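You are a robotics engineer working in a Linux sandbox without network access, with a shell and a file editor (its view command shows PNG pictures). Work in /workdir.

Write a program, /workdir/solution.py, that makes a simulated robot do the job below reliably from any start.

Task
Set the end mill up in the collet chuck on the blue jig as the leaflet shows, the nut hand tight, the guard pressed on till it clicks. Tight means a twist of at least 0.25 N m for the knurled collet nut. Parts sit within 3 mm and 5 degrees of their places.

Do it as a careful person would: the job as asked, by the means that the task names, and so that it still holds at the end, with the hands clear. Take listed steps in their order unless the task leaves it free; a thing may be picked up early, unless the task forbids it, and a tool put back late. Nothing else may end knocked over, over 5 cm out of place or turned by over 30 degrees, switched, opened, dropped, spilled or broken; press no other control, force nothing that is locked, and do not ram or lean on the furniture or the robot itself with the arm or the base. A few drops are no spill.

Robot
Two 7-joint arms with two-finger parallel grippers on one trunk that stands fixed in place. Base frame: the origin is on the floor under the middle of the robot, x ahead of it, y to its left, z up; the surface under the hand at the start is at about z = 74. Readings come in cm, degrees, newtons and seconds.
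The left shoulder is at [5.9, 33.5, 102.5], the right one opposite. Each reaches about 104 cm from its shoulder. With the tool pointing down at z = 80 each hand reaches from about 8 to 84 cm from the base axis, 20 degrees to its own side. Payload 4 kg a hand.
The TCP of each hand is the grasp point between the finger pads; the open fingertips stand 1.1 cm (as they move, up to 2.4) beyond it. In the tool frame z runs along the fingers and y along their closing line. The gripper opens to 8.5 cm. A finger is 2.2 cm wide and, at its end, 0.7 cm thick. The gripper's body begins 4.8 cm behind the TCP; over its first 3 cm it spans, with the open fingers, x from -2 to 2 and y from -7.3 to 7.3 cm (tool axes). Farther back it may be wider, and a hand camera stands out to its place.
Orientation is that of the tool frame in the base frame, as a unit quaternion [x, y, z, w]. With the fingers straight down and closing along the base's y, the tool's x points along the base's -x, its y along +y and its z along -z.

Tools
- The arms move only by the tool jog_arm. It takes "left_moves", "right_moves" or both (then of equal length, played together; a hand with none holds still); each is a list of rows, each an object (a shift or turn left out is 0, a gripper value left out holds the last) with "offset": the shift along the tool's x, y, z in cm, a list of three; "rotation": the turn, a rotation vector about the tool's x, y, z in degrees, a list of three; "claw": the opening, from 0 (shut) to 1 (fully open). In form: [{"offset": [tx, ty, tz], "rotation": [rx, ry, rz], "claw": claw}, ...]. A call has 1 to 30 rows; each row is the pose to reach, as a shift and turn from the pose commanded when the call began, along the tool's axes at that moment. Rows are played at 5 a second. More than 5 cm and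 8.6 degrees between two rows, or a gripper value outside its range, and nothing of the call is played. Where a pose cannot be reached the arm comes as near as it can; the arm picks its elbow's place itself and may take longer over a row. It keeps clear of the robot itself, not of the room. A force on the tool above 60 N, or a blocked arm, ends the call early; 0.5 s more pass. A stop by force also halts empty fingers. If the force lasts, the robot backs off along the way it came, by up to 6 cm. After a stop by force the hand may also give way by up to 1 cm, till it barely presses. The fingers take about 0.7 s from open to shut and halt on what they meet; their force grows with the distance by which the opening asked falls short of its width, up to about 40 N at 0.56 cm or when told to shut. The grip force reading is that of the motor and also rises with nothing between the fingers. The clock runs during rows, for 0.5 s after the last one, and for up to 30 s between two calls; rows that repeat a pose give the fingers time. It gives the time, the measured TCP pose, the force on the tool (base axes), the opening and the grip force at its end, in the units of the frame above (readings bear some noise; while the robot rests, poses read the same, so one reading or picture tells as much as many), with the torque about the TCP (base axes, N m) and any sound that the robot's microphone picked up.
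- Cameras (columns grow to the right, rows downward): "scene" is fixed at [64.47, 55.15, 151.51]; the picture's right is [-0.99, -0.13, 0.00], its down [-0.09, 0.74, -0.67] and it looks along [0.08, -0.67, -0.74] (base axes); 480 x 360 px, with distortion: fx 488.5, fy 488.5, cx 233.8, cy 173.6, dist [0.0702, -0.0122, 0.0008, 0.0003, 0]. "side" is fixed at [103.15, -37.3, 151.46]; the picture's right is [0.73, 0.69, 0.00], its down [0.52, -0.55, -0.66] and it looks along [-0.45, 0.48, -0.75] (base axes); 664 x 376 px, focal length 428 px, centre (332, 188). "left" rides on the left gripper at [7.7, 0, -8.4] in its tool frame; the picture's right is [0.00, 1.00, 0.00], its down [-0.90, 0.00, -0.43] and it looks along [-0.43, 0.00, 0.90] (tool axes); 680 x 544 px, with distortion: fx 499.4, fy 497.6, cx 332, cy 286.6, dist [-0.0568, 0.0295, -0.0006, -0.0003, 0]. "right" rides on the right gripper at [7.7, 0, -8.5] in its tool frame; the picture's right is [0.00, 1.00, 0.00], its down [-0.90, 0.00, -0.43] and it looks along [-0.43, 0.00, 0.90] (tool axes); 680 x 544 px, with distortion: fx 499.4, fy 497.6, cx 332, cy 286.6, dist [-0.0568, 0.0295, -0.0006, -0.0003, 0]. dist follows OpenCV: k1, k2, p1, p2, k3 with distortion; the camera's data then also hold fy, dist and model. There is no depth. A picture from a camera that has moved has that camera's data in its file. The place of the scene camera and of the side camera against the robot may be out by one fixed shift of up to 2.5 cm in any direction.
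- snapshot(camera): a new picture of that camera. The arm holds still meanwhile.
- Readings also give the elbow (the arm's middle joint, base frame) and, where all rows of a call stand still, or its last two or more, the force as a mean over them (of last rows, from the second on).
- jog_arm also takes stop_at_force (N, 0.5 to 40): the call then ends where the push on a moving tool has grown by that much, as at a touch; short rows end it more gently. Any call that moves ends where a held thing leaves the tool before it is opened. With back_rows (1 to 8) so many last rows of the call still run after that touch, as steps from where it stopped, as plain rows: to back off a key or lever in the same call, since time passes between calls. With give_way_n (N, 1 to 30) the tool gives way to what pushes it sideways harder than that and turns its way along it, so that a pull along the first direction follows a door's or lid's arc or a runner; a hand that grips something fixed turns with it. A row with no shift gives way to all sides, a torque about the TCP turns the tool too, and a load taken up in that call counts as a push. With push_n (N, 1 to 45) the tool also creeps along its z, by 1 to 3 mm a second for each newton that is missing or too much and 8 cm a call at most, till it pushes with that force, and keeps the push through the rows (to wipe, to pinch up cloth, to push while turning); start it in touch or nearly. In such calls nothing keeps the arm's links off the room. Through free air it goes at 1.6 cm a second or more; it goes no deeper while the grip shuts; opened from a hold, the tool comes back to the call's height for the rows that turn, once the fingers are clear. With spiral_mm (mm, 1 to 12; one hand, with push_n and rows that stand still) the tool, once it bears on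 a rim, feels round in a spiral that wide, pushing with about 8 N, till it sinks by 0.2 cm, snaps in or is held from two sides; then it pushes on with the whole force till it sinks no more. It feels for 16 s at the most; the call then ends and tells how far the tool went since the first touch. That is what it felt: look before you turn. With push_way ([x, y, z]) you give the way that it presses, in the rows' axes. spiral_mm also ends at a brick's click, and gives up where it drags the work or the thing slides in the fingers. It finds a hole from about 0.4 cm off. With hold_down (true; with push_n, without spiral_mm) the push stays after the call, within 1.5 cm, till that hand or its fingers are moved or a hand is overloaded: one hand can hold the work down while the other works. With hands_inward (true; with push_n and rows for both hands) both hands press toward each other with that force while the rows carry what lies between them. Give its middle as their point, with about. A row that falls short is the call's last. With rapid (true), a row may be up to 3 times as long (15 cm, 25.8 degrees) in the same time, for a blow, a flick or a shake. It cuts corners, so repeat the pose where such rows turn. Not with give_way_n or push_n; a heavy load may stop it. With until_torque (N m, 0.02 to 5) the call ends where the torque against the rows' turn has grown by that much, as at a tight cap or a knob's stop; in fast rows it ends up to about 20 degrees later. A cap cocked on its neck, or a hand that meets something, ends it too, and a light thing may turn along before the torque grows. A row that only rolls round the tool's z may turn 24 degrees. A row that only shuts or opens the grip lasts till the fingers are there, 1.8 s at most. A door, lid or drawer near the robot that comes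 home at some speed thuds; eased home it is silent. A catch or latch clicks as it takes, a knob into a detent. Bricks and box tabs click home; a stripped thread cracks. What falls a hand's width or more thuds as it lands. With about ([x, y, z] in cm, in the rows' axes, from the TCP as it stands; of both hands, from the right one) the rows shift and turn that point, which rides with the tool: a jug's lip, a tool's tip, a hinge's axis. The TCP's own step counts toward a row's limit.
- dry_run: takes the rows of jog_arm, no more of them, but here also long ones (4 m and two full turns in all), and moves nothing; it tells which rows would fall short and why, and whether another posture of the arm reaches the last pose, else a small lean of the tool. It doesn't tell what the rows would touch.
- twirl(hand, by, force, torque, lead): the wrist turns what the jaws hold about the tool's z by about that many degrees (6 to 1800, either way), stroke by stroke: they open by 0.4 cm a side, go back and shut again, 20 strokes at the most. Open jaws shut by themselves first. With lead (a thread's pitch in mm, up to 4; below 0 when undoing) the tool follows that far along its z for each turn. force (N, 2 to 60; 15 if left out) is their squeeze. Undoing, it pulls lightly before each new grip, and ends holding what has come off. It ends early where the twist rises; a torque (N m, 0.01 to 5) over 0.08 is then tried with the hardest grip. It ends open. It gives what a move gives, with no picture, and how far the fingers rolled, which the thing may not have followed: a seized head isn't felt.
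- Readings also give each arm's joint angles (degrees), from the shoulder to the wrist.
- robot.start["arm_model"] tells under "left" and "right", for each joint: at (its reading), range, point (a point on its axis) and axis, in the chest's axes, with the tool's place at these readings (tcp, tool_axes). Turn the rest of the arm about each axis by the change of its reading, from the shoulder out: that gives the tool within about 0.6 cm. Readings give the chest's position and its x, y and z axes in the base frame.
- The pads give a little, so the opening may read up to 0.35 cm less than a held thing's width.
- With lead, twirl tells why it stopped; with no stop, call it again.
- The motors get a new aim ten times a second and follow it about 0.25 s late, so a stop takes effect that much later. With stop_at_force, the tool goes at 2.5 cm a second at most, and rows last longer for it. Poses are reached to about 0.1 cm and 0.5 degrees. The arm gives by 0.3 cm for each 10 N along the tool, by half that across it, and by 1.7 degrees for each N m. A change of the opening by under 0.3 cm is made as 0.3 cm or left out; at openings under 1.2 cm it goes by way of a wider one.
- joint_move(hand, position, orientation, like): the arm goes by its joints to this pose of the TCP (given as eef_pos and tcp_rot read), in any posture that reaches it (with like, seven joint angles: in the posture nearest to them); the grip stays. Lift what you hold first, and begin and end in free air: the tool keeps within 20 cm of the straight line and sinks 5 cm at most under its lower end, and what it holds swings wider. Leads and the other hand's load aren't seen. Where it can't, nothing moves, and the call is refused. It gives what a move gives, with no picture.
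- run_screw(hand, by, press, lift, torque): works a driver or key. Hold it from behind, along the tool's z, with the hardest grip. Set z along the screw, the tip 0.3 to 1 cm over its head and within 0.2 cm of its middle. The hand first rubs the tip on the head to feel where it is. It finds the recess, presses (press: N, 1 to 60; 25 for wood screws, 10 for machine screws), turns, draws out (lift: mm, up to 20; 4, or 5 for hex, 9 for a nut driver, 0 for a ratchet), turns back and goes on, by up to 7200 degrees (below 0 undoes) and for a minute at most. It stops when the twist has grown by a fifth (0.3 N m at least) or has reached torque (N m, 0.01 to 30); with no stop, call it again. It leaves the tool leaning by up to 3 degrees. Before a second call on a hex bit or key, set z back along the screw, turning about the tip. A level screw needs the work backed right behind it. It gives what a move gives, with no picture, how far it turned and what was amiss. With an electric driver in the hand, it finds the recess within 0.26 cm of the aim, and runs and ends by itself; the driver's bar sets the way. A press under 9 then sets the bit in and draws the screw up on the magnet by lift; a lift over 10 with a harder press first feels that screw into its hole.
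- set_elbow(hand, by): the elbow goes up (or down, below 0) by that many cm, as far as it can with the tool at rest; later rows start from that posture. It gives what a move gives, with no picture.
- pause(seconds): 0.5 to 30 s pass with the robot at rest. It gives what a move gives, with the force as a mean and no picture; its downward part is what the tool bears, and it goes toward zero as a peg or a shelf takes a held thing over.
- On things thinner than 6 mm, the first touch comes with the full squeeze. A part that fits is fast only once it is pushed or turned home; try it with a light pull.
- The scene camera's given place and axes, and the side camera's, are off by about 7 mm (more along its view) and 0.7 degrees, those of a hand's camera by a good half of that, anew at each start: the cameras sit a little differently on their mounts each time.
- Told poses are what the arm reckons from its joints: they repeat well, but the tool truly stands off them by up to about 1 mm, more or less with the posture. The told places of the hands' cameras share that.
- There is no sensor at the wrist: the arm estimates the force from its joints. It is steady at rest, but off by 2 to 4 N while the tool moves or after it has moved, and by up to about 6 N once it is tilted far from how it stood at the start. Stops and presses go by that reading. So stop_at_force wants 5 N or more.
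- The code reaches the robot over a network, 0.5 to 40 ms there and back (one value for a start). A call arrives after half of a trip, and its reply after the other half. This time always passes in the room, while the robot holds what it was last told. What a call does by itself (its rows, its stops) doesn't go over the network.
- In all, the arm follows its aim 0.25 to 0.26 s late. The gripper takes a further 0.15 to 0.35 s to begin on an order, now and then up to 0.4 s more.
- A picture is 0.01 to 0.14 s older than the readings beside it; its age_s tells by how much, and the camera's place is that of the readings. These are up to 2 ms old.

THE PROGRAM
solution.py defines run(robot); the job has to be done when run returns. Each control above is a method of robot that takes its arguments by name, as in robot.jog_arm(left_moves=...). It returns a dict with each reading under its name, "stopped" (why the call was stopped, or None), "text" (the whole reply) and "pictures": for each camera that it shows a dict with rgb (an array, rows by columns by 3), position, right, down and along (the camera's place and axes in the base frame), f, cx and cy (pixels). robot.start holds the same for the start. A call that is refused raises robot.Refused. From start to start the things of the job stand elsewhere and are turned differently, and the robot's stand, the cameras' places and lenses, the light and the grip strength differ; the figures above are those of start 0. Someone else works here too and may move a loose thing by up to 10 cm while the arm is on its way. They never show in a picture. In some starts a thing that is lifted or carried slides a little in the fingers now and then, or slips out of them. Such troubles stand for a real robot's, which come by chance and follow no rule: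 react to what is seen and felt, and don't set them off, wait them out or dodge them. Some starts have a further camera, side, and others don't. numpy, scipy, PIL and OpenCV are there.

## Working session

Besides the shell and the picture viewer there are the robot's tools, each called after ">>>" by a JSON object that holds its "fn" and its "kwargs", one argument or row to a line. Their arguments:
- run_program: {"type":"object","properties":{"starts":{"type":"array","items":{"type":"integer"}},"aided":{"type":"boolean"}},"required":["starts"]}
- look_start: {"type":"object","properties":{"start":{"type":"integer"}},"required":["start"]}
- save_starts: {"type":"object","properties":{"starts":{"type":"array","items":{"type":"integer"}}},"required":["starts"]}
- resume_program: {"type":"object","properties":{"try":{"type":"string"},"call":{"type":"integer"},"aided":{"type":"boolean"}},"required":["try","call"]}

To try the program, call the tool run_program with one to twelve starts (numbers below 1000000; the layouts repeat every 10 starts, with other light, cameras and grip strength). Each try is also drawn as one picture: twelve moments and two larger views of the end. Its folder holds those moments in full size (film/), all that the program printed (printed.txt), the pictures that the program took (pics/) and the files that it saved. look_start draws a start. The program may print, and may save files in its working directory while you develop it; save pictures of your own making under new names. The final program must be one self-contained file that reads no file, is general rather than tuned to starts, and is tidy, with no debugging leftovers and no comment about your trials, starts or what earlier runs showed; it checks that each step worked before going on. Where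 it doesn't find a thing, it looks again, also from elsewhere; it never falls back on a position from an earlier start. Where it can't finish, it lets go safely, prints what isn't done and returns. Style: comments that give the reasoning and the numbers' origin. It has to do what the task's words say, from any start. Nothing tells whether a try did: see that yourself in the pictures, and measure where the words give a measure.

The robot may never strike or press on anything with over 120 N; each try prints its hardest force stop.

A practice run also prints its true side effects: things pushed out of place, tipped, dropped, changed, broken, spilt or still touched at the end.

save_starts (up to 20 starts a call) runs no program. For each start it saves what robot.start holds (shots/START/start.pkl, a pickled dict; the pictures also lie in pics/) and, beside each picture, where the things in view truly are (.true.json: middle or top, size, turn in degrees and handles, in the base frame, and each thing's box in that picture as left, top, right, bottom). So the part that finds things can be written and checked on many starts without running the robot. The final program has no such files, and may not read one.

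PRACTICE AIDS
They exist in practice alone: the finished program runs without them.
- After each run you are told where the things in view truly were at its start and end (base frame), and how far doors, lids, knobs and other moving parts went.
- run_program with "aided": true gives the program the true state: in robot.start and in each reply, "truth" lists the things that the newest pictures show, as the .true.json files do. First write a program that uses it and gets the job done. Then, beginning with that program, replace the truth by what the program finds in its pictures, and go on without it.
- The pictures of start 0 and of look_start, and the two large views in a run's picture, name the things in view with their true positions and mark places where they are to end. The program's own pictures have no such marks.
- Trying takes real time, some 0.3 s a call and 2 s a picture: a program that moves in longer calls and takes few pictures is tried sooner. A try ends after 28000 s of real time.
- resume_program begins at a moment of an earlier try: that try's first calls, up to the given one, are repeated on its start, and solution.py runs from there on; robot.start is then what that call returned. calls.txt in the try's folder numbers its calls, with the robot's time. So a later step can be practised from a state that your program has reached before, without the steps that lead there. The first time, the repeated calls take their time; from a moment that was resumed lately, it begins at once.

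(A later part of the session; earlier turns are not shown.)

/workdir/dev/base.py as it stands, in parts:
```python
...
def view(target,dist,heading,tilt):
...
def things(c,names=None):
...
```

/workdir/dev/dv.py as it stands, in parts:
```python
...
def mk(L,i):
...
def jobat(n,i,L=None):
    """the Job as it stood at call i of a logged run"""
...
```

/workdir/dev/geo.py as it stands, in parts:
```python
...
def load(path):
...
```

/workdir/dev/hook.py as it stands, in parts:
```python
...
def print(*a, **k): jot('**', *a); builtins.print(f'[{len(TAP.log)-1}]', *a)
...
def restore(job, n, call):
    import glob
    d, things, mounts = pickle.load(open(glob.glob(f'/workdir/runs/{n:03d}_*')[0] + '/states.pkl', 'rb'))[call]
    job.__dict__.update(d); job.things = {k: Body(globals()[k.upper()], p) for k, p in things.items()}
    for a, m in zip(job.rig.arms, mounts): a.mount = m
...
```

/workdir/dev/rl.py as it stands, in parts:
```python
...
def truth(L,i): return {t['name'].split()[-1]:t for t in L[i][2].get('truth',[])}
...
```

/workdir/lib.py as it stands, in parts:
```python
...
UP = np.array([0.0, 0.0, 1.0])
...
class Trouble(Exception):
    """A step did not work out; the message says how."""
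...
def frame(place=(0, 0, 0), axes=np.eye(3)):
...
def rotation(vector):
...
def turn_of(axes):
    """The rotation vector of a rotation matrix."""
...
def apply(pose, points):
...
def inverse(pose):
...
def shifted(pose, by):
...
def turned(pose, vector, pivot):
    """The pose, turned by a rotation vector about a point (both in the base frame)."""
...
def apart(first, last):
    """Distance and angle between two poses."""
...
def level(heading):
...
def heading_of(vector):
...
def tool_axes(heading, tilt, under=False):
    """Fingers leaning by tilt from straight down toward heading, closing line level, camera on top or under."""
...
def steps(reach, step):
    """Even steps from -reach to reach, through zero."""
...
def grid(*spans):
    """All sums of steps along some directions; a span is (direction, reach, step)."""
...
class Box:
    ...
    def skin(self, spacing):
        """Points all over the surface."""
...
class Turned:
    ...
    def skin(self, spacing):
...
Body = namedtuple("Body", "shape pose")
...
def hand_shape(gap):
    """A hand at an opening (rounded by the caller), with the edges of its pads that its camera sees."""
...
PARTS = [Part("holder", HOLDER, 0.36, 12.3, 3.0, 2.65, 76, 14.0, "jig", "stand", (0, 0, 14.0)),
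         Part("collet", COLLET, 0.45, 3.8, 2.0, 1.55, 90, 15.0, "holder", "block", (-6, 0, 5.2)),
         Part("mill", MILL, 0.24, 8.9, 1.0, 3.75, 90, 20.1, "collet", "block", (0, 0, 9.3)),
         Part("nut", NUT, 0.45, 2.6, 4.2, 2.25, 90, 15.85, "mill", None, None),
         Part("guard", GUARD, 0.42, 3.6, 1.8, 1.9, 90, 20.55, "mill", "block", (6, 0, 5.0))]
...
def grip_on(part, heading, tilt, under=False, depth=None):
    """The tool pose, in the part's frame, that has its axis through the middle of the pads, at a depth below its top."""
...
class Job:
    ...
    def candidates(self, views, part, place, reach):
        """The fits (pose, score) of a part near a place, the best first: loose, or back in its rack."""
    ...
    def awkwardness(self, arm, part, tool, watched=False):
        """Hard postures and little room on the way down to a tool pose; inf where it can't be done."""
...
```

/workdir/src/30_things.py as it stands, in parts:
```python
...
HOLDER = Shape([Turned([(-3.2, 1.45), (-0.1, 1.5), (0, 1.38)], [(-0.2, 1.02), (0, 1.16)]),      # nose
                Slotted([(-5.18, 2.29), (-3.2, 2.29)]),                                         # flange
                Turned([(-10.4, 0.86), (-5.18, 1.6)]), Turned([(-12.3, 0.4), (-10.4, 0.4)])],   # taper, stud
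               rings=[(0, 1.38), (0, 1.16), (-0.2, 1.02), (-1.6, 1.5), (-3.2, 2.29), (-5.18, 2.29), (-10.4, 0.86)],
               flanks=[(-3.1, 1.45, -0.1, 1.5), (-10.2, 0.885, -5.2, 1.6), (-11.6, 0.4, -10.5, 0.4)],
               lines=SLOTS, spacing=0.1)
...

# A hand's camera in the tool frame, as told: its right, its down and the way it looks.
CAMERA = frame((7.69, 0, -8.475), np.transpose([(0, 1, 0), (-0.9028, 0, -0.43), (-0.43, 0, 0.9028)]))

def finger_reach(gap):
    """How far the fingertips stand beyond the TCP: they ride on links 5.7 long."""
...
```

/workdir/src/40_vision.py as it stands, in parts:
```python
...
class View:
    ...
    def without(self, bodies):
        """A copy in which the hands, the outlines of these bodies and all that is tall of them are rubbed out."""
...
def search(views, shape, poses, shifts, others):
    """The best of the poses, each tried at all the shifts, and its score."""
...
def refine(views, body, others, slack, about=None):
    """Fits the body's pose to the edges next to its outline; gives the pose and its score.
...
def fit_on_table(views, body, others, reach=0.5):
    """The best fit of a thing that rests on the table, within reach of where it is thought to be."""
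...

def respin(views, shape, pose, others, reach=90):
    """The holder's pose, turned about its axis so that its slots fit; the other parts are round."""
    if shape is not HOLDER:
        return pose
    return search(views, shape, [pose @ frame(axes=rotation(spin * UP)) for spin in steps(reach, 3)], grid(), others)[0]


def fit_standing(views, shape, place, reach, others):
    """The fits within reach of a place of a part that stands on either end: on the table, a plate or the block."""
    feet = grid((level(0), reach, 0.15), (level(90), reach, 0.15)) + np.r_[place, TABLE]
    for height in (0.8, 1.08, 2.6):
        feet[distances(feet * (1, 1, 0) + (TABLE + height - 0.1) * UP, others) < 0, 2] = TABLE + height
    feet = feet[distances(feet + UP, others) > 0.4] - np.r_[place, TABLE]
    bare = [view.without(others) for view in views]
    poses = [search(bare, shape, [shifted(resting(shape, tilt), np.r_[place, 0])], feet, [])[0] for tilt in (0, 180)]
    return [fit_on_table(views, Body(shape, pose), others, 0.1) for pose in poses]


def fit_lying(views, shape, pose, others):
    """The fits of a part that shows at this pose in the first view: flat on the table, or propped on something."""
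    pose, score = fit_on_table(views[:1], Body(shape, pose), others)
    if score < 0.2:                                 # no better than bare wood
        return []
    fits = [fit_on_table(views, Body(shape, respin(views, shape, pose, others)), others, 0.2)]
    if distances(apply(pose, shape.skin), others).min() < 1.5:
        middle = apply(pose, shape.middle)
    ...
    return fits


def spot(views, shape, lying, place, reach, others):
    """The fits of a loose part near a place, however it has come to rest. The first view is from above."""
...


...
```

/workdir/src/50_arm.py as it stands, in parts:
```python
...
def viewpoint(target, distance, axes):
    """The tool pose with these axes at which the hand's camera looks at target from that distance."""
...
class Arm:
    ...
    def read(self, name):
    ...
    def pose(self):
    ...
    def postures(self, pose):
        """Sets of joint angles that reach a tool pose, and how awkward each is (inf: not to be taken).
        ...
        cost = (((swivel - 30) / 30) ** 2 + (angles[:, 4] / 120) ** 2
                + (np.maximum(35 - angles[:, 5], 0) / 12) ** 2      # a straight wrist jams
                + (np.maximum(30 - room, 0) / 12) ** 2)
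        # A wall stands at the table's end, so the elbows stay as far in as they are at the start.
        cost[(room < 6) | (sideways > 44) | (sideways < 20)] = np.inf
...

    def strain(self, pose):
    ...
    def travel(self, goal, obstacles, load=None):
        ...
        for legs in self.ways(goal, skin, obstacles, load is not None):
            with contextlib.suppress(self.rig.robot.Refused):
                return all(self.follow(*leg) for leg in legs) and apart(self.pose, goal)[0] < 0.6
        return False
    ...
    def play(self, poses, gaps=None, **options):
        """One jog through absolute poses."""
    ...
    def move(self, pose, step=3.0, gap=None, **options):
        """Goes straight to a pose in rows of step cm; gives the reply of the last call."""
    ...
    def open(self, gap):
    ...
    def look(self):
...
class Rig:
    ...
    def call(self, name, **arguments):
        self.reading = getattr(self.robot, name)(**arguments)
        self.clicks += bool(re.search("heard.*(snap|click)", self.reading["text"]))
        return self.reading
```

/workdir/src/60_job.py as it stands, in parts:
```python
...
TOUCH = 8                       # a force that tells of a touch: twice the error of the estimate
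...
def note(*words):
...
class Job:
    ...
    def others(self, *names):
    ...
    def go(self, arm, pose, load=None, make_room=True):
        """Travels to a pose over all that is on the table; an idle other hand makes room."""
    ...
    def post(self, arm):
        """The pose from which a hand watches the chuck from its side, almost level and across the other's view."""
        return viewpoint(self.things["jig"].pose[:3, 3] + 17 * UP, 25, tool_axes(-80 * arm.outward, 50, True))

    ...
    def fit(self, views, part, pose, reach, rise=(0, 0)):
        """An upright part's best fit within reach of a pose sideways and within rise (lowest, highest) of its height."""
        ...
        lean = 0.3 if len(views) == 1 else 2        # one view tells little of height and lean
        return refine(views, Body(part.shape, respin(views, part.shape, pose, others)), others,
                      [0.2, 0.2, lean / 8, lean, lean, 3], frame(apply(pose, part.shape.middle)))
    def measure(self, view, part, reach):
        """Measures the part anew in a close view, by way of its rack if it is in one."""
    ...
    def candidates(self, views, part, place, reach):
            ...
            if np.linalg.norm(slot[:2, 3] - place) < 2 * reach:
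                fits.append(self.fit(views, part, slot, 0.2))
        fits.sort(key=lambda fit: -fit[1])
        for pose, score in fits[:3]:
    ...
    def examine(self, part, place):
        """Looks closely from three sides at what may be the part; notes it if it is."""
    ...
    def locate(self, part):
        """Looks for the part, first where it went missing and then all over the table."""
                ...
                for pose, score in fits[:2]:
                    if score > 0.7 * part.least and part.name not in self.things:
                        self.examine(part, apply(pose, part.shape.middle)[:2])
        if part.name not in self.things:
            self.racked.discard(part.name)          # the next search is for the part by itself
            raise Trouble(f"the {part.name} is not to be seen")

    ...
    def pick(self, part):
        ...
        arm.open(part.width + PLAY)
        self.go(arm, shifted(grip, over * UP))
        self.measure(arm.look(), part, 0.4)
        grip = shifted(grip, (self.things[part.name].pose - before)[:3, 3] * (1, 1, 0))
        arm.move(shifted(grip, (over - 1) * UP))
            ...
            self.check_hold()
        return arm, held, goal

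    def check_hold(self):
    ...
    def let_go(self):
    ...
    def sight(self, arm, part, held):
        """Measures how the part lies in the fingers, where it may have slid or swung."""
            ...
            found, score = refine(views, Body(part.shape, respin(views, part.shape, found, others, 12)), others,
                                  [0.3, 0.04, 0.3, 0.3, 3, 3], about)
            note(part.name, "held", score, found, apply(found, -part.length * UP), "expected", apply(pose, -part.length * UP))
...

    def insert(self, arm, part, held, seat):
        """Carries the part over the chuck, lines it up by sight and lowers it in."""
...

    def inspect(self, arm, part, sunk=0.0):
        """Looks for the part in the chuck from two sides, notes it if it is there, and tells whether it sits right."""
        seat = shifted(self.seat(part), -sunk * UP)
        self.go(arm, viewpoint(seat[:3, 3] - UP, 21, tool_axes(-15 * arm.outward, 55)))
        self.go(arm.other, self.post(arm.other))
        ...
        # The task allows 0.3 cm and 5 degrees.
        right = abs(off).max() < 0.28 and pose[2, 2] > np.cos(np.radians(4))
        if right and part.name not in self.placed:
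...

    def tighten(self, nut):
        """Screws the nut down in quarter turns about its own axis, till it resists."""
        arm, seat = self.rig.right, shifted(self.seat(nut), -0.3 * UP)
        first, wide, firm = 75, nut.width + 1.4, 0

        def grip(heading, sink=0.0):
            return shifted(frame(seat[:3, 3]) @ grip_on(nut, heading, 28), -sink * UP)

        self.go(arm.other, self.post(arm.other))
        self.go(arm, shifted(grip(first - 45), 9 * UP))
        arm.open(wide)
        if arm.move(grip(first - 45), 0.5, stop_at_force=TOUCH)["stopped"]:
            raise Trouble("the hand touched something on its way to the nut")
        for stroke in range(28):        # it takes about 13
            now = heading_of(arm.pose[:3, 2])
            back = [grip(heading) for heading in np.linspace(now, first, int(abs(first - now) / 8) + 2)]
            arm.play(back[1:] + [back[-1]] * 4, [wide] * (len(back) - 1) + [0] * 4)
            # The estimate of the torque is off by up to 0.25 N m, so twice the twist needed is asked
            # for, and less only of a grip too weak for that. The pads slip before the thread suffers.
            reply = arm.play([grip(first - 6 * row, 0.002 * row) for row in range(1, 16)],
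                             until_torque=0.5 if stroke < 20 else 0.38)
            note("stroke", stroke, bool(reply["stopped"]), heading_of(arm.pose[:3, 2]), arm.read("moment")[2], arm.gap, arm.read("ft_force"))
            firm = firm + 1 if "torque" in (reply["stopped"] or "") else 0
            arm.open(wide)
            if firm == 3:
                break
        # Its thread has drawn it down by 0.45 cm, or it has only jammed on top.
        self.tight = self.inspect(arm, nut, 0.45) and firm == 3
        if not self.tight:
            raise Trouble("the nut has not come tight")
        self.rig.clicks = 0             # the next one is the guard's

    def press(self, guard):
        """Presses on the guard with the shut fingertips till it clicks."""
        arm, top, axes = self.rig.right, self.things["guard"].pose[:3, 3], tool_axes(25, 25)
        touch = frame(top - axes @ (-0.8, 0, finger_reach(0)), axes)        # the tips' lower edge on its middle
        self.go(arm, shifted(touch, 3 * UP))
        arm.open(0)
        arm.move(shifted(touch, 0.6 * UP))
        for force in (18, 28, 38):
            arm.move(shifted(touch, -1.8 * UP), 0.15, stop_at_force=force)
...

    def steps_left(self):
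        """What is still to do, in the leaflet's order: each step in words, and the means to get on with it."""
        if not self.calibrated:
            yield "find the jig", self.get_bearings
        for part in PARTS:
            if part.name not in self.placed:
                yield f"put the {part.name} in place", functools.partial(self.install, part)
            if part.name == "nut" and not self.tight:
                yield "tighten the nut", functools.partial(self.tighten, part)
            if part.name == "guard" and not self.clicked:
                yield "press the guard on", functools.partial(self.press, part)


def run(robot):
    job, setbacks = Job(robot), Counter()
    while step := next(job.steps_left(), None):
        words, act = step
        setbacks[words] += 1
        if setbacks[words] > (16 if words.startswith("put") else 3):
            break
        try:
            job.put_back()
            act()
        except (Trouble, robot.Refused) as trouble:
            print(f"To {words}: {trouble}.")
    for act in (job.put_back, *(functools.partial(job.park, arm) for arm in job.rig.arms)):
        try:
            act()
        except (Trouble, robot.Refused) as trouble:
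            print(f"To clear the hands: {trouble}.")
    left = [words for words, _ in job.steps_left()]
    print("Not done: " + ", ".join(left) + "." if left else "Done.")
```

View /tmp/a.png

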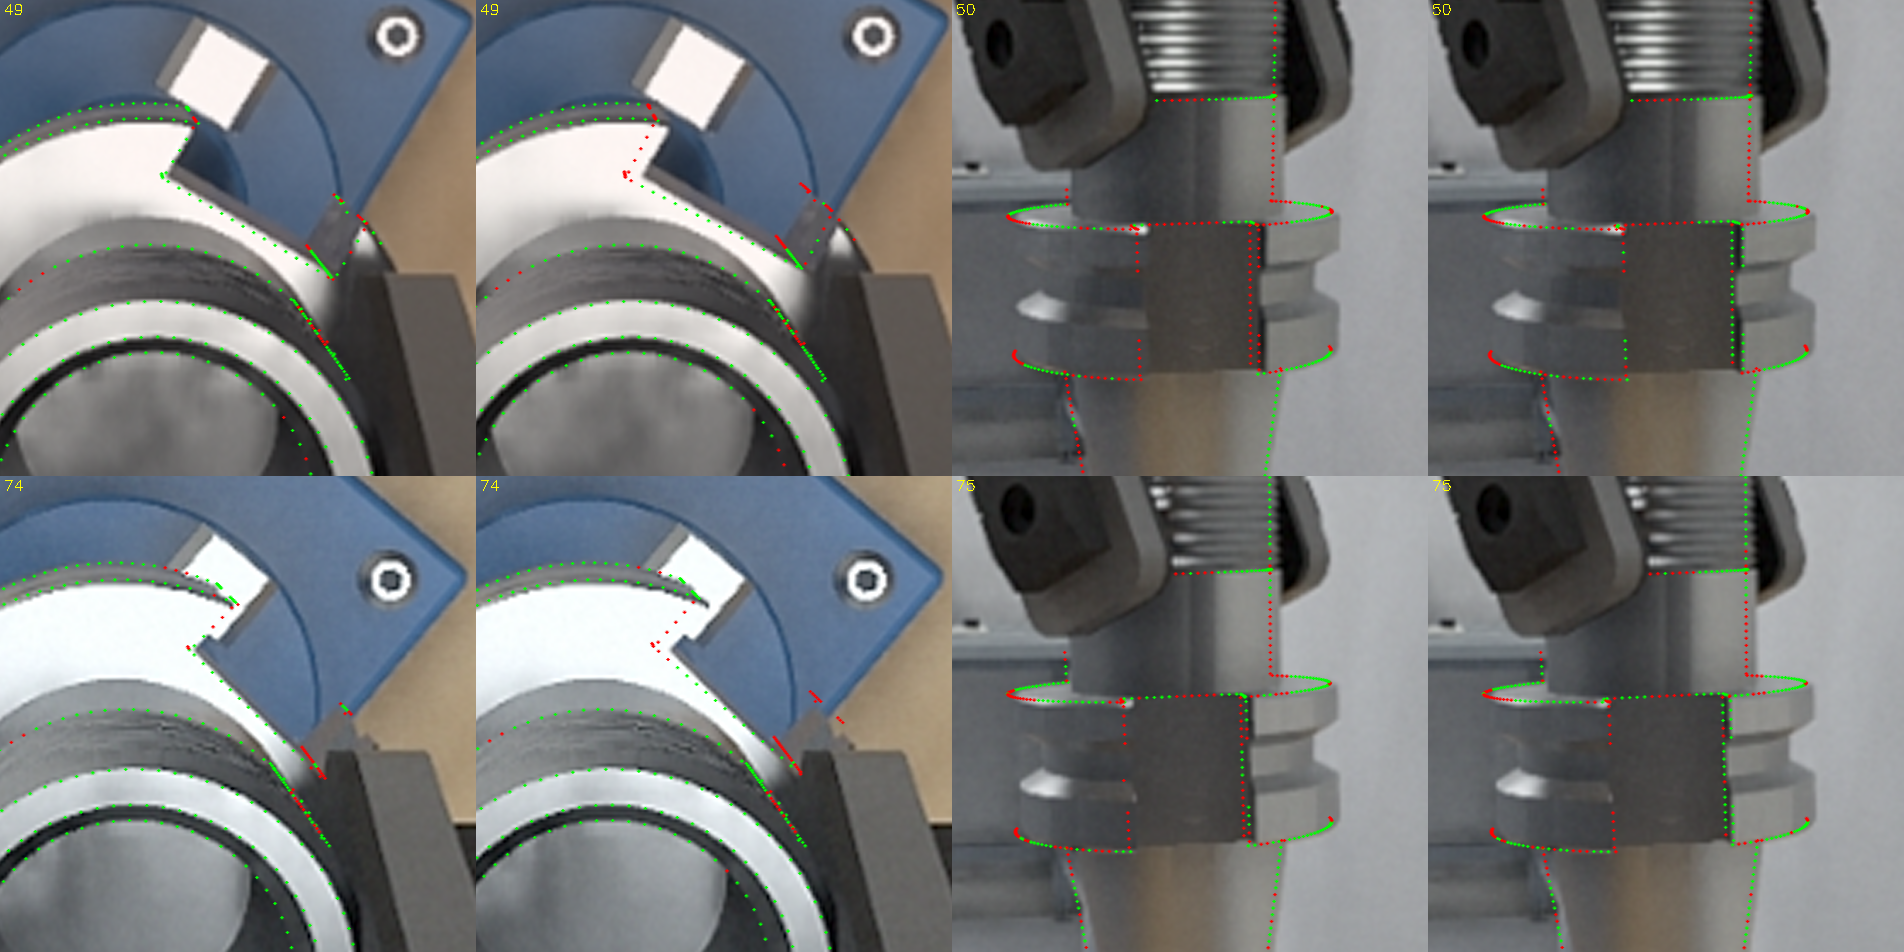

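```bash
cd /workdir; cat > /tmp/p1.py <<'E'
from dv import *
L,job=jobat('runs/023_start4',83)
jig=job.things['jig'].pose[:3,3]
for arm in job.rig.arms:
    for tilt in (45,50,55):
        out=[]
        for h in (20,30,40,50,60,70,80):
            p=viewpoint(jig+17*UP,25,tool_axes(-h*arm.outward,tilt,True)); a,c=arm.postures(p)
            out.append(f"{h}:{c.min():.1f}")
        print(arm.side,'post',tilt,out)
    p=viewpoint(jig+17*UP,25,tool_axes(-45*arm.outward,50,True)); a,c=arm.postures(p); print(a[c.argmin()],p[:3,3],apply(p,hand_shape(8.5).skin)[:,2].min())
    print('inspect',[f"{h}:{arm.strain(viewpoint(jig+z*UP,21,tool_axes(-h*arm.outward,55))):.1f}" for z in(13,19.5) for h in (15,30,40,50,60)])
    print('seat',[f"{h}:{job.awkwardness(arm,PARTS[2],frame(jig+20.8*UP)@grip_on(PARTS[2],-h*arm.outward,t),True):.1f}" for t in(25,35) for h in range(0,100,10)])
E
./py /tmp/p1.py
```

```text
left post 45 ['20:0.6', '30:0.8', '40:2.5', '50:1.1', '60:0.1', '70:0.1', '80:0.0']
left post 50 ['20:0.8', '30:1.5', '40:2.6', '50:1.3', '60:0.3', '70:0.2', '80:0.1']
left post 55 ['20:1.3', '30:1.7', '40:2.3', '50:1.3', '60:0.4', '70:0.4', '80:0.2']
[  8.    27.39   0.   107.77 -87.59  27.48 -66.87] [63.97 10.98 97.65] 95.51946036787746
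inspect ['15:1.1', '30:1.4', '40:2.6', '50:1.6', '60:0.7', '15:0.8', '30:1.3', '40:2.6', '50:1.4', '60:0.4']
seat ['0:inf', '10:4.4', '20:3.0', '30:2.8', '40:2.6', '50:2.3', '60:2.2', '70:2.3', '80:inf', '90:inf', '0:inf', '10:4.6', '20:3.2', '30:2.8', '40:2.4', '50:2.2', '60:2.1', '70:2.1', '80:2.3', '90:inf']
right post 45 ['20:0.5', '30:0.7', '40:1.4', '50:1.4', '60:0.2', '70:0.0', '80:0.0']
right post 50 ['20:0.8', '30:1.0', '40:2.9', '50:1.6', '60:0.5', '70:0.1', '80:0.0']
right post 55 ['20:1.1', '30:1.3', '40:2.7', '50:1.6', '60:0.6', '70:0.2', '80:0.1']
[ 19.93  28.81   9.82 105.64 -91.03  28.45 -69.4 ] [63.97 -7.07 97.65] 95.51946036787746
inspect ['15:1.0', '30:1.3', '40:2.5', '50:1.8', '60:0.8', '15:0.8', '30:1.1', '40:3.0', '50:1.7', '60:0.6']
seat ['0:inf', '10:4.4', '20:3.0', '30:2.8', '40:2.6', '50:2.3', '60:2.3', '70:3.8', '80:inf', '90:inf', '0:inf', '10:4.6', '20:3.2', '30:2.8', '40:2.4', '50:2.2', '60:2.1', '70:2.1', '80:2.4', '90:inf']
```

```bash
cd /workdir; ls runs/023_start3; cat > /tmp/g1.py <<'E'
from dv import *
for run,a,b in(('023_start3',244,262),('023_start5',218,236),('023_start9',221,239),('023_start7',278,296)):
    L=pickle.load(open(f'runs/{run}/log.pkl','rb')); print(run)
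    for i in range(a,b):
        n,kw,r=L[i]
        if n=='jog_arm' and 'right_moves' in kw: print(' ',i,r['time_s'],r['right_eef_pos'],r['right_ft_force'],r['right_finger_gap'],r['right_gripper_force'],kw.get('stop_at_force'),[l for l in r['text'].split('\n') if l.startswith(('heard','stop'))],truth(L,i).get('guard',{}).get('foot_top_z'))
E
./py /tmp/g1.py | cut -c1-260
```

```text
calls.txt
film
film.png
log.pkl
notes.txt
pics
printed.txt
solution.py
states.pkl
023_start3
  244 599.1 [72.58, 1.6, 99.38] [-1.0, -0.3, -1.2] 1.8 23.9 8 [] [95.0, 98.7]
  245 603.2 [72.67, 1.63, 95.33] [-1.8, -0.6, 3.5] 1.8 24.1 8 [] [91.0, 94.6]
  246 604.2 [72.64, 1.62, 95.31] [-0.7, -0.1, 5.5] 1.8 23.4 8 [] [91.0, 94.6]
  247 606.3 [72.63, 1.6, 95.33] [-0.5, 0.1, -0.8] 3.6 0.0 None ['heard: snap'] [91.0, 94.6]
  248 607.7 [72.64, 1.67, 105.16] [-1.7, -0.3, -2.5] 3.6 0.0 None [] [91.0, 94.6]
  250 615.1 [65.49, -0.03, 100.53] [-1.4, -1.3, -1.1] 3.6 0.0 None [] [91.0, 94.6]
  251 617.1 [65.51, -0.03, 100.53] [-1.3, -1.3, -1.1] 8.53 0.0 None [] [91.0, 94.6]
  254 618.3 [65.54, -0.05, 103.33] [-1.6, 0.0, -2.1] 8.53 0.1 None [] [91.0, 94.6]
  256 624.1 [72.75, 1.84, 100.27] [0.1, -0.2, -2.1] 8.53 0.0 None [] [91.0, 94.6]
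  257 626.2 [72.74, 1.83, 100.26] [-0.2, 0.1, -2.1] 0.0 19.4 None [] [91.0, 94.6]
  258 627.1 [72.77, 1.85, 97.85] [-0.4, 0.8, -2.3] 0.0 19.8 None [] [91.0, 94.6]
  259 631.3 [72.85, 1.97, 97.25] [-0.8, 0.1, 0.4] 0.0 14.1 18 ["stopped in row 17 (right hand): the force on the tool changed by as much as was asked; the commanded pose now lies on the row's line, as far along as the tool got"] [91.0, 94.6]
  260 632.0 [72.68, 1.79, 97.74] [-0.6, 0.0, -1.6] 0.0 19.4 None [] [91.0, 94.6]
  261 633.2 [72.69, 1.79, 102.24] [-0.7, 1.1, -1.4] 0.0 19.5 None [] [91.0, 94.6]
023_start5
  218 502.0 [72.61, 1.57, 99.28] [-1.0, 1.1, 2.3] 1.76 36.7 8 [] [95.0, 98.6]
  219 506.1 [72.6, 1.61, 95.3] [-0.7, -0.6, 5.5] 1.76 37.0 8 [] [91.0, 94.6]
  220 507.1 [72.58, 1.58, 95.29] [-0.5, -0.5, 8.0] 1.76 36.7 8 [] [91.0, 94.6]
  221 509.0 [72.57, 1.56, 95.31] [-0.3, -0.2, 2.9] 3.56 0.1 None [] [91.0, 94.6]
  222 510.4 [72.5, 1.68, 105.23] [-1.1, 0.4, -0.8] 3.56 0.1 None [] [91.0, 94.6]
  224 517.6 [65.41, -0.0, 100.61] [0.1, 0.2, -0.3] 3.56 0.1 None [] [91.0, 94.6]
  225 519.3 [65.41, -0.02, 100.61] [0.2, 0.2, -0.3] 8.48 0.1 None [] [91.0, 94.6]
  228 520.5 [65.47, -0.03, 103.32] [0.8, -0.1, -1.1] 8.48 0.0 None [] [91.0, 94.6]
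  230 526.2 [72.71, 1.83, 100.32] [-0.3, 0.1, 0.6] 8.48 0.0 None [] [91.0, 94.6]
  231 528.1 [72.69, 1.86, 100.24] [-0.7, -0.6, 1.4] 0.0 29.3 None [] [91.0, 94.6]
  232 528.8 [72.7, 1.87, 97.98] [-0.7, 0.7, 0.5] 0.0 29.5 None [] [91.0, 94.6]
  233 532.7 [72.78, 1.91, 97.05] [-3.2, -1.2, 14.7] 0.0 27.1 18 ['heard: snap'] [90.9, 94.5]
  234 533.4 [72.65, 1.84, 97.08] [0.8, 1.9, 7.0] 0.0 26.5 None [] [90.9, 94.5]
  235 534.8 [72.75, 1.7, 102.38] [0.1, 0.3, 0.2] 0.0 29.5 None [] [90.9, 94.5]
023_start9
  221 513.8 [72.58, 1.52, 99.41] [2.8, -1.0, 2.5] 1.79 41.8 8 [] [95.0, 98.6]
  222 517.9 [72.46, 1.55, 95.4] [3.3, -1.4, 6.7] 1.79 42.2 8 [] [91.0, 94.6]
  223 518.9 [72.57, 1.62, 95.39] [2.3, -2.1, 8.8] 1.79 41.4 8 [] [91.0, 94.6]
  224 521.5 [72.56, 1.64, 95.31] [2.2, -2.4, 2.2] 3.56 0.1 None [] [91.0, 94.6]
  225 522.9 [72.53, 1.7, 105.34] [1.8, -0.5, 0.9] 3.56 0.1 None [] [91.0, 94.6]
  227 530.1 [65.41, -0.01, 100.45] [2.9, -0.1, 0.7] 3.56 0.1 None [] [91.0, 94.6]
  228 532.0 [65.4, -0.01, 100.53] [3.1, 0.8, 2.7] 8.51 0.0 None [] [91.0, 94.6]
  231 533.2 [65.47, -0.01, 103.31] [2.5, -2.8, 1.4] 8.51 0.0 None [] [91.0, 94.6]
  233 538.9 [72.77, 1.74, 100.32] [1.2, -1.6, 0.5] 8.51 0.1 None [] [91.0, 94.6]
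  234 541.0 [72.77, 1.73, 100.28] [0.4, -1.8, 2.3] 0.0 33.3 None [] [91.0, 94.6]
  235 541.9 [72.69, 1.83, 97.85] [2.4, 0.5, 1.5] 0.0 34.0 None [] [91.0, 94.6]
  236 545.9 [72.83, 1.89, 97.16] [2.7, -0.4, 4.5] 0.0 31.9 18 ['heard: snap', "stopped in row 16 (right hand): the force on the tool changed by as much as was asked; the commanded pose now lies on the row's line, as far along as the tool got"] [90.9, 94.5]
  237 546.6 [72.56, 1.78, 97.76] [1.5, 0.0, 0.4] 0.0 33.5 None [] [90.9, 94.5]
  238 547.9 [72.58, 1.82, 102.26] [0.6, -0.4, 1.8] 0.0 33.7 None [] [90.9, 94.5]
023_start7
  278 660.9 [72.7, 1.46, 99.28] [1.6, -2.7, 0.6] 1.8 28.6 8 [] [95.0, 98.6]
  279 665.0 [72.71, 1.59, 95.27] [1.4, -2.6, 3.1] 1.8 28.9 8 [] [91.0, 94.6]
  280 665.9 [72.72, 1.58, 95.26] [0.6, -2.6, 5.4] 1.8 28.7 8 [] [91.0, 94.6]
  281 667.9 [72.7, 1.56, 95.28] [1.2, -2.4, 0.2] 3.6 0.2 None [] [91.0, 94.6]
  282 669.3 [72.71, 1.54, 105.19] [1.3, -1.7, -1.3] 3.6 0.1 None [] [91.0, 94.6]
  284 676.6 [65.41, 0.13, 100.61] [1.5, -2.1, 0.8] 3.6 0.1 None [] [91.0, 94.6]
  285 678.9 [65.43, 0.14, 100.6] [1.6, -2.2, -0.6] 8.52 0.1 None [] [91.0, 94.6]
  288 680.2 [65.45, 0.04, 103.29] [1.0, -2.5, -0.1] 8.52 0.0 None [] [91.0, 94.6]
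  290 686.0 [72.62, 1.94, 100.36] [1.0, -1.4, -0.4] 8.52 0.1 None [] [91.0, 94.6]
  291 688.3 [72.65, 1.95, 100.33] [1.3, -1.4, 0.4] 0.0 20.1 None [] [91.0, 94.6]
  292 689.2 [72.64, 1.95, 97.87] [2.1, -1.2, 0.5] 0.0 21.4 None [] [91.0, 94.6]
  293 692.9 [72.83, 2.01, 97.07] [-0.5, -2.9, 15.6] 0.0 19.0 18 ['heard: snap'] [90.9, 94.5]
  294 693.7 [72.66, 1.94, 97.09] [2.2, -1.3, 8.0] 0.0 18.8 None [] [90.9, 94.5]
  295 694.9 [72.58, 1.95, 102.34] [2.1, -1.4, -1.1] 0.0 21.1 None [] [90.9, 94.5]
```

```bash
cd /workdir; cp -r src /tmp/src_bak1; python3 - <<'E'
import re
def sub(f,a,b,n=1):
    s=open(f).read(); assert s.count(a)>=1,(f,a); assert n!=1 or s.count(a)==1,(f,a,s.count(a)); open(f,'w').write(s.replace(a,b))
T,V,A,J='src/30_things.py','src/40_vision.py','src/50_arm.py','src/60_job.py'
sub(T,'''# A hand's camera in the tool frame, as told: its right, its down and the way it looks.
CAMERA = frame((7.69, 0, -8.475), np.transpose([(0, 1, 0), (-0.9028, 0, -0.43), (-0.43, 0, 0.9028)]))''',
'''# A hand's camera in the tool frame, as told; its axes are its right, its down and the way it looks.
CAMERA = frame((7.69, 0, -8.475), rotation([0, -25.47, 0]) @ rotation([0, 0, 90]))''')
sub(V,'''    """The holder's pose, turned about its axis so that its slots fit; the other parts are round."""
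    if shape is not HOLDER:
        return pose
    return search(views, shape, [pose @ frame(axes=rotation(spin * UP)) for spin in steps(reach, 3)], grid(), others)[0]
''','''    """The holder's pose, turned about its axis so that its slots fit; the other parts are round.

    The view has to be from above: from the side, a shift of 0.1 cm looks like a turn of 3 degrees.
    """
    if shape is not HOLDER:
        return pose
    spun, _ = search([view], shape, [pose @ frame(axes=rotation(spin * UP)) for spin in steps(reach, 2)], grid(), others)
    spun, _ = refine([view], Body(shape, spun), others, [0.1, 0.1, 0.02, 0.01, 0.01, 3], spun)
    return pose @ frame(axes=rotation(turn_of(pose[:3, :3].T @ spun[:3, :3]) * UP))
''')
sub(V,'def respin(views,','def respin(view,')
sub(V,'respin(views, shape','respin(views[0], shape',0)
sub(J,'respin(views, part','respin(views[0], part',0)
sub(V,'''    bare = [view.without(others) for view in views]
''','''    if not len(feet):
        return []
    bare = [view.without(others) for view in views]
''')
sub(V,'''    """The fits of a part that shows at this pose in the first view: flat on the table, or propped on something."""
    pose, score = fit_on_table(views[:1], Body(shape, pose), others)
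''','''    """The fits of a part that shows at this pose in the first view: flat on the table, or on or against something."""
    pose, score = fit_on_table([views[0].without(others)], Body(shape, pose), [])
''')
sub(V,'''def spot(views''','''def fit_cocked(views, shape, pose, others):
    """The best fit of a part that is stuck aslant in the mouth of its hole; at pose it would stand in it."""
    foot = apply(pose, UP * shape.skin[:, 2].min())
    poses = [turned(pose, lean, foot) for lean in grid((level(0), 48, 8), (level(90), 48, 8)) if np.linalg.norm(lean) < 50]
    pose, _ = search(views, shape, poses, grid((level(0), 0.8, 0.16), (level(90), 0.8, 0.16), (UP, 0.8, 0.2)) + UP, others)
    pose, score = refine(views, Body(shape, pose), others, [0.2, 0.2, 0.2, 3, 3, 3], frame(apply(pose, shape.middle)))
    return pose, score - 0.04


def spot(views''')
sub(A,'''                + (np.maximum(35 - angles[:, 5], 0) / 12) ** 2      # a straight wrist jams
''','''                + (np.maximum(35 - angles[:, 5], 0) / 12) ** 2      # a straight wrist jams
                + (max(32 - bend, 0) / 8) ** 2                      # a straight elbow leaves no reach to spare
''')
sub(J,'tool_axes(-80 * arm.outward, 50, True)','tool_axes(-58 * arm.outward, 50, True)')
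sub(J,'''                fits.append(self.fit(views, part, slot, 0.2))
''','''                fits += [self.fit(views, part, slot, 0.2), fit_cocked(views, part.shape, slot, self.others())]
''')
sub(J,'''                    if score > 0.7 * part.least and part.name not in self.things:
                        self.examine(part, apply(pose, part.shape.middle)[:2])
''','''                    if score > 0.7 * part.least and part.name not in self.things:
                        with contextlib.suppress(Trouble):      # out of reach: then it is not worth knowing
                            self.examine(part, apply(pose, part.shape.middle)[:2])
''')
sub(J,'''        self.go(arm, shifted(grip, over * UP))
        self.measure(arm.look(), part, 0.4)
''','''        self.go(arm, shifted(grip, max(over, arm.pose[2, 3] - grip[2, 3]) * UP))
        arm.move(shifted(grip, over * UP), 1, stop_at_force=TOUCH)
        self.measure(arm.look(), part, 0.4)
''')
sub(J,'''                                  [0.3, 0.04, 0.3, 0.3, 3, 3], about)''','''                                  [0.3, 0.04, 0.3, 0.3, 3, 0.01], about)''')
s=open(J).read()
a=s.index('    def insert('); b=s.index('    def inspect(')
s=s[:a]+'''    def lower(self, held, way):
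        """Lowers what is held through some poses till it touches; gives how far it is then above the last one."""
        arm = self.load.arm
        for pose in way:
            if (arm.pose @ held - pose)[2, 3] > 0.3 and arm.move(pose @ inverse(held), 0.25, stop_at_force=TOUCH)["stopped"]:
                break
        self.check_hold()
        note(self.load.part.name, "lowered", arm.pose @ held, "to go", (arm.pose @ held - way[-1])[:3, 3], arm.read("ft_force"))
        return (arm.pose @ held - way[-1])[2, 3]

    def insert(self, arm, part, held, seat):
        """Carries the part over the chuck, lines it up by sight and lowers it in."""
        mouth = self.things[part.into].pose[:3, 3] + 9.8 * UP * (part.into == "jig")     # the jig's keys are its top
        hover = frame(mouth + (part.length + 2) * UP, seat[:3, :3])
        # The collet goes in deeper than the fingers can follow; it drops the rest.
        end = shifted(seat, (0.7 if part.name == "collet" else -0.1) * UP)
        # The way halts just before the mouth and the seat, so that the arm meets them on its aim.
        way = [shifted(hover, -1.5 * UP), shifted(end, 1.6 * UP), end]
        self.go(arm, hover @ inverse(held), Body(part.shape, held))
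        self.go(arm.other, self.post(arm.other))
        misses = 0
        for _ in range(12):
            self.check_hold()
            held = self.sight(arm, part, held)
            if not np.isfinite(self.awkwardness(arm, part, shifted(seat, 0.7 * UP) @ inverse(held))):
                raise Trouble(f"the {part.name} hangs askew in the fingers")
            distance, angle = apart(arm.pose @ held, hover)
            if distance < 0.4 and angle < 4:
                # The narrowest mouth, the collet's, catches the mill from 0.13 cm off. If the part
                # lands on the rim twice, the next tries go round the aim by about that much.
                short = self.lower(held, [shifted(pose, 0.15 * level(137 * misses) * (misses > 1)) for pose in way])
                # The slots take the keys within 1.5 degrees; else the holder stays on a key's bevel.
                for spin in (2.5, -2.5, 5, -5):
                    if part.name == "holder" and 0.45 < short < 1.6:
                        spun = end @ frame(axes=rotation(spin * UP))
                        arm.move(shifted(spun, 1.6 * UP) @ inverse(held))
                        short = self.lower(held, [spun])
                if short < (1.6 if part.name == "holder" else 0.45):
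                    return self.let_go()
                misses += 1
            arm.move(hover @ inverse(held), 1.5)
        self.shunned.append(arm.pose)
        raise Trouble(f"the {part.name} does not go in")

'''+s[b:]
s=s.replace('tool_axes(-15 * arm.outward, 55)','tool_axes(-25 * arm.outward, 55)')
a=s.index('    def tighten('); b=s.index('    def steps_left(')
s=s[:a]+'''    def tighten(self, nut):
        """Screws the nut down in quarter turns about its own axis, till it resists."""
        arm, seat = self.rig.right, shifted(self.seat(nut), -0.3 * UP)
        stops = []

        def grip(heading, sink=0.0):
            return shifted(frame(seat[:3, 3]) @ grip_on(nut, heading, 28), -sink * UP)

        self.go(arm.other, self.post(arm.other))
        self.go(arm, shifted(grip(30), 9 * UP))
        arm.open(nut.width + 1.4)
        if arm.move(grip(30), 0.5, stop_at_force=TOUCH)["stopped"]:
            raise Trouble("the hand touched something on its way to the nut")
        # It comes down in 13 strokes. A weak grip may slip on it without the twist being felt; the
        # pads hold about 0.02 N m for each newton, so from 13 N on that is tight enough as well.
        while len(stops) < 24 and sum(stops[-5:]) < 3:
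            arm.move(grip(75))
            arm.open(0)
            squeeze = float(arm.read("gripper_force"))
            if abs(arm.gap - nut.width) > 0.35 or squeeze < 13:
                arm.open(nut.width + 1.4)
                raise Trouble("the jaws do not hold the nut")
            # The twist is estimated from the joints, to within 0.25 N m; so twice the twist needed
            # is asked for, if the grip is up to that. The thread draws 0.15 cm in a turn.
            reply = arm.play([grip(75 - turn, 0.15 * turn / 360) for turn in range(6, 91, 6)],
                             until_torque=np.clip(squeeze / 65, 0.35, 0.5))
            stops.append("torque" in (reply["stopped"] or ""))
            note("stroke", len(stops), stops[-1], heading_of(arm.pose[:3, 2]), arm.read("moment")[2], arm.gap, squeeze, arm.read("ft_force"))
            arm.open(nut.width + 1.4)
        arm.move(grip(30))
        # Its thread has drawn it down by 0.45 cm, or it has only jammed on top.
        self.tight = self.inspect(arm, nut, 0.45, 0.15)
        if not self.tight:
            raise Trouble("the nut has not come tight")

    def press(self, guard):
        """Presses on the guard with the shut fingertips, harder each time, till it clicks."""
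        arm, top, axes = self.rig.right, self.things["guard"].pose[:3, 3], tool_axes(25, 25)
        touch = frame(top - axes @ (-0.8, 0, finger_reach(0)), axes)        # the tips' lower edge on its middle
        self.go(arm, shifted(touch, 3 * UP))
        arm.open(0)
        for force in (20, 28, 36):      # push fits take 6 to 30 N
            arm.move(shifted(touch, 0.6 * UP))
            heard = self.rig.clicks
            arm.move(shifted(touch, -1.8 * UP), 0.15, stop_at_force=force)
            note("guard", "pressed", arm.pose[:3, 3] - touch[:3, 3], arm.read("ft_force"))
            if self.rig.clicks > heard:
                break
        arm.move(shifted(touch, 3 * UP))
        self.clicked = self.inspect(arm, guard) and self.rig.clicks > 0
        if not self.clicked:
            raise Trouble("the guard has not clicked home")

'''+s[b:]
s=s.replace('''    def inspect(self, arm, part, sunk=0.0):''','''    def inspect(self, arm, part, sunk=0.0, over=0.28):''')
s=s.replace('''right = abs(off).max() < 0.28 and pose''','''right = abs(off).max() < 0.28 and off[2] < over and pose''')
a=s.index('    def steps_left(')
s=s[:a]+'''    def steps_left(self):
        """What is still to do, in the leaflet's order: each step in words, how often it may fail, and the means to it."""
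        if not self.calibrated:
            yield "find the jig", 3, self.get_bearings
        for part in PARTS:
            if part.name not in self.things:
                yield f"find the {part.name}", 4, functools.partial(self.locate, part)
            if part.name not in self.placed:
                yield f"put the {part.name} in place", 12, functools.partial(self.install, part)
            if part.name == "nut" and not self.tight:
                yield "tighten the nut", 4, functools.partial(self.tighten, part)
            if part.name == "guard" and not self.clicked:
                yield "press the guard on", 3, functools.partial(self.press, part)


def attempt(words, *acts):
    """Does the acts in turn; tells whether they worked out, and prints why if not."""
    try:
        for act in acts:
            act()
    except Trouble as trouble:
        print(f"To {words}: {trouble}.")
        return False
    return True


def run(robot):
    job, setbacks = Job(robot), Counter()
    for _ in range(80):                 # without a mishap it takes eight steps
        words, patience, act = next(job.steps_left(), (None, 0, None))
        if setbacks[words] >= patience:
            break
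        setbacks[words] += not attempt(words, job.put_back, act)
    attempt("put down what is held", job.put_back)
    if job.load:
        job.let_go()
    for arm in job.rig.arms:
        attempt("clear the hands", functools.partial(job.park, arm))
    left = [words for words, _, _ in job.steps_left()]
    print("Not done: " + ", ".join(left) + "." if left else "Done.")
'''
s=s.replace('''        if part.name not in self.things:
            return self.locate(part)
        arm, held, goal''','''        arm, held, goal''')
open(J,'w').write(s)
sub(A,'''        self.reading = getattr(self.robot, name)(**arguments)
''','''        try:
            self.reading = getattr(self.robot, name)(**arguments)
        except self.robot.Refused as refusal:
            raise Trouble(f"{name} was refused ({refusal})") from refusal
''')
sub(A,'with contextlib.suppress(self.rig.robot.Refused):','with contextlib.suppress(Trouble):                  # refused: then it is the next way')
E
sed -i "s#glob.glob(f'/workdir/runs/{n:03d}_\*')\[0\] + '/states.pkl'#f'/workdir/runs/{n}/states.pkl'#" dev/hook.py; grep -n states.pkl dev/hook.py; ./build.sh dev; cat /tmp/l1.py
```

```text
34:        pickle.dump(out, open('log.pkl', 'wb')); pickle.dump(s.states, open('states.pkl', 'wb'))
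57:    d, things, mounts = pickle.load(open(f'/workdir/runs/{n}/states.pkl', 'rb'))[call]
1566 solution.py
from dv import *
ims=[]
cases=[(19,0,(54,64,68)),(19,1,(90,100,104)),(19,2,(123,133,137)),(19,3,(163,173,178)),(21,1,(60,71,77)),(21,4,(101,112,118)),(21,4,(101,104,109)),(21,2,(143,154,160))]
for n,k,idx in cases:
    L,jig=calc(n); part=PARTS[k]; V=[mk(L,i) for i in idx]; t=time.time()
    st=pickle.load(open(path(n)+'/states.pkl','rb'))[idx[0]][1] if n>19 else dict(jig=jig,stand=frame((74.9,21.15,74),rotation([0,0,29.1])),block=frame((69.25,-17.6,73.95),rotation([0,0,-82.8])))
    st['nut']=frame((59.6,-6.45,76.6))
    if n==19 and k<2: st['mill']=frame((69.3,-17.55,83.3))
    if n==19: st['guard']=frame((70.0,-23.5,79))
    O=[Body(getattr(lib,kk.upper()),p) for kk,p in st.items() if kk!=part.name]
    c=np.array(truth(L,idx[0])[part.name]['centre']); print(n,part.name,c,truth(L,idx[0])[part.name]['tilt'])
    F=spot(V[:2],part.shape,76 if k==0 else 90,c[:2]+(3,-2),10,O); print('  t',round(time.time()-t,1))
    for p,s in F[:4]: print('   ',apply(p,part.shape.middle),p[:3,2],round(s,2))
    F=spot(V,part.shape,76 if k==0 else 90,apply(F[0][0],part.shape.middle)[:2],2,O); print('  t',round(time.time()-t,1))
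    for p,s in F[:3]: print('   =>',apply(p,part.shape.middle),p[:3,2],round(s,2),round(scores(V,Body(part.shape,flipped(part.shape,p)),O)[0],2),np.round([flutes(V,p),flutes(V,flipped(part.shape,p))],1) if k==2 else '')
```

```bash
cd /workdir; cat > dev/ed.py <<'E'
T,V,A,J,H,S=['/workdir/src/'+f for f in ('30_things.py','40_vision.py','50_arm.py','60_job.py','10_head.py','20_shapes.py')]
def sub(f,a,b,n=1):
    s=open(f).read(); assert s.count(a)>=1,(f,a); assert n!=1 or s.count(a)==1,(f,a,s.count(a)); open(f,'w').write(s.replace(a,b))
def cut(f,a,b,new):
    s=open(f).read(); i=s.index(a); j=s.index(b,i) if b else len(s); open(f,'w').write(s[:i]+new+s[j:])
E
cat > /tmp/e.py <<'E'
from ed import *
sub(J,'''            if (arm.pose @ held - pose)[2, 3] > 0.3 and arm.move(pose @ inverse(held), 0.25, stop_at_force=TOUCH)["stopped"]:''','''            if arm.move(pose @ inverse(held), 0.25, stop_at_force=TOUCH)["stopped"]:''')
sub(J,'''        stops = []
''','''        gone = firm = 0
''')
cut(J,'        # It comes down in 13 strokes.','            arm.move(grip(75))','''        # It is down after three turns: twelve strokes. A weak grip may then slip without the twist
        # being felt; the pads hold about 0.02 N m for each newton, so from 13 N on that is tight too.
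        for _ in range(24):
''')
cut(J,'            stops.append(','        arm.move(grip(30))\n        # Its','''            gone += 75 - heading_of(arm.pose[:3, 2])
            firm += gone > 1080 and "torque" in (reply["stopped"] or "")
            note("stroke", gone, bool(reply["stopped"]), heading_of(arm.pose[:3, 2]), arm.read("moment")[2], arm.gap, squeeze, arm.read("ft_force"))
            arm.open(nut.width + 1.4)
            if firm == 3:
                break
''')
sub(J,'''            raise Trouble("the nut has not come tight")
''','''            raise Trouble("the nut has not come tight")
        self.rig.clicks = 0             # the next one is the guard's
''')
E
./py /tmp/e.py; ./build.sh dev; (time ./py /tmp/l1.py) 2>&1 | cut -c1-150
cat > /tmp/l2.py <<'E'
from dv import *
import lib
lib.note=lambda *w: print(*[f"@{x[:3,3]} {np.degrees(x[:2,2])}" if getattr(x,'shape',0)==(4,4) else x for x in w])
L,job=jobat('runs/023_start6',86)
for idx,reach in (((83,86),12),((83,86,92),2)):
    t=time.time(); F=job.candidates([mk(L,i) for i in idx],PARTS[1],np.array([71.3,-19.7]) if reach>2 else np.array([71.7,-20.9]),reach); print(time.time()-t)
E
./py /tmp/l2.py
```

```text
1570 solution.py
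19 holder [61.8 12.1 76. ] 76
  t 7.2
    [61.74 12.09 75.94] [-0.03 -0.97  0.24] 0.5
    [62.25  3.94 76.02] [0.02 0.97 0.24] 0.14
    [61.84  8.65 80.13] [ 0. -0. -1.] 0.1
    [60.86  9.67 80.19] [0. 0. 1.] 0.09
  t 10.2
   => [61.73 12.1  75.96] [-0.02 -0.97  0.24] 0.48 -0.03 
   => [62.21 14.26 80.15] [-0. -0.  1.] 0.04 -0.02 
   => [63.43 14.12 80.13] [-0.  0. -1.] 0.02 -0.0 
19 collet [ 60.  -19.9  75. ] 90
  t 4.3
    [ 60.1  -20.05  74.94] [ 0.36  0.93 -0.  ] 0.63
    [ 59.45 -21.15  75.84] [-0. -0. -1.] 0.23
    [ 59.45 -21.15  75.84] [0. 0. 1.] 0.23
  t 5.8
   => [ 60.04 -20.08  75.03] [ 0.36  0.93 -0.  ] 0.66 0.66 
   => [ 59.45 -21.15  75.85] [ 0. -0. -1.] 0.23 0.23 
   => [ 59.44 -21.15  75.85] [-0.  0.  1.] 0.23 0.23 
19 mill [ 59.1 -26.8  78.4] 0
  t 6.0
    [ 59.07 -26.99  78.45] [ 0. -0. -1.] 0.55
    [ 59.05 -27.01  78.45] [-0.  0.  1.] 0.55
    [ 61.09 -17.19  74.48] [0.43 0.9  0.  ] 0.28
  t 7.9
   => [ 59.09 -26.97  78.47] [ 0. -0. -1.] 0.65 0.64 [-4.4 52.5]
   => [ 59.09 -26.97  78.46] [-0.  0.  1.] 0.64 0.65 [51.9 -4.4]
19 nut [56.8 -4.1 75.3] 180
  t 4.4
    [56.88 -4.25 75.17] [-0. -0. -1.] 0.84
    [57.   -4.18 75.38] [-0.  0.  1.] 0.73
    [ 60.13 -19.7   76.08] [-0.98  0.17 -0.  ] 0.34
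    [61.81  7.99 76.08] [-1.    0.06  0.  ] 0.33
  t 5.9
   => [56.83 -4.25 75.26] [ 0. -0. -1.] 0.86 0.6 
   => [56.98 -4.18 75.42] [0. 0. 1.] 0.7 0.59 
21 collet [64.   1.2 75. ] 90
  t 5.5
    [64.07  0.95 74.93] [-0.01  1.    0.  ] 0.61
    [ 67.72 -11.31  77.93] [0.97 0.12 0.23] 0.38
    [66.26  2.27 75.29] [0.98 0.09 0.17] 0.37
    [66.21  2.05 75.  ] [1.   0.02 0.  ] 0.36
  t 9.3
   => [64.08  1.08 74.99] [-0.01  1.   -0.  ] 0.64 0.64 
   => [66.2   2.2  75.02] [ 0.99  0.12 -0.  ] 0.39 0.39 
   => [66.29  2.53 75.09] [0.99 0.03 0.11] 0.37 0.41 
21 guard [60.1  3.5 74.9] 90
  t 4.0
    [60.18  3.48 74.82] [ 0.01  1.   -0.  ] 0.69
    [60.15  2.1  75.84] [ 0.  0. -1.] 0.42
    [60.13  2.22 75.8 ] [-0.  0.  1.] 0.4
    [61.17  2.24 74.9 ] [-0.98  0.2  -0.  ] 0.26
  t 5.8
   => [60.17  3.52 74.82] [ 0.01  1.   -0.  ] 0.73 0.61 
   => [60.18  2.19 75.83] [ 0.  0. -1.] 0.35 0.31 
   => [60.18  2.29 75.82] [-0. -0.  1.] 0.3 0.35 
21 guard [60.1  3.5 74.9] 90
  t 4.2
    [60.05  3.54 74.8 ] [0. 1. 0.] 0.71
    [60.08  4.56 75.79] [ 0.  0. -1.] 0.29
    [60.95  2.44 74.94] [-1. -0. -0.] 0.26
    [60.09  2.1  75.8 ] [0. 0. 1.] 0.25
  t 6.0
   => [60.06  3.49 74.79] [0. 1. 0.] 0.7 0.7 
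   => [60.09  4.47 75.75] [-0.  0. -1.] 0.33 0.26 
   => [60.09  4.16 75.77] [ 0. -0.  1.] 0.3 0.24 
21 mill [55.2  6.2 74.5] 90
  t 7.2
    [55.31  6.13 74.44] [0. 1. 0.] 0.71
    [70.69 17.94 74.99] [-0.51  0.86  0.06] 0.48
    [55.32  8.98 74.48] [0. 1. 0.] 0.46
    [68.74  1.9  75.72] [-0.  1.  0.] 0.38
  t 9.6
   => [55.33  6.12 74.44] [-0.  1.  0.] 0.7 0.68 [-3.8 20.1]
   => [55.32  8.87 74.47] [-0.01  1.    0.  ] 0.47 0.46 [-2.3 24.1]
   => [55.26  4.8  78.45] [ 0.  0. -1.] 0.25 0.25 [  4.2 -14.5]

real	1m4.679s
user	0m59.559s
sys	0m4.545s
collet candidate 0.4282297653770964 [ 71.75 -20.93  76.7 ] [-0.16 -0.74  0.65]
collet candidate 0.16871538198546485 [ 71.96 -19.78  77.25] [ 0.01 -0.    1.  ]
collet candidate 0.13114835802564587 [68.94 -9.41 75.91] [ 0. -0. -1.]
8.272369146347046
collet candidate 0.4357831884381817 [ 71.64 -21.5   77.17] [-0.15 -0.72  0.68]
collet candidate 0.09300978114912055 [ 71.81 -20.23  77.05] [ 0.01 -0.    1.  ]
7.5699615478515625
```

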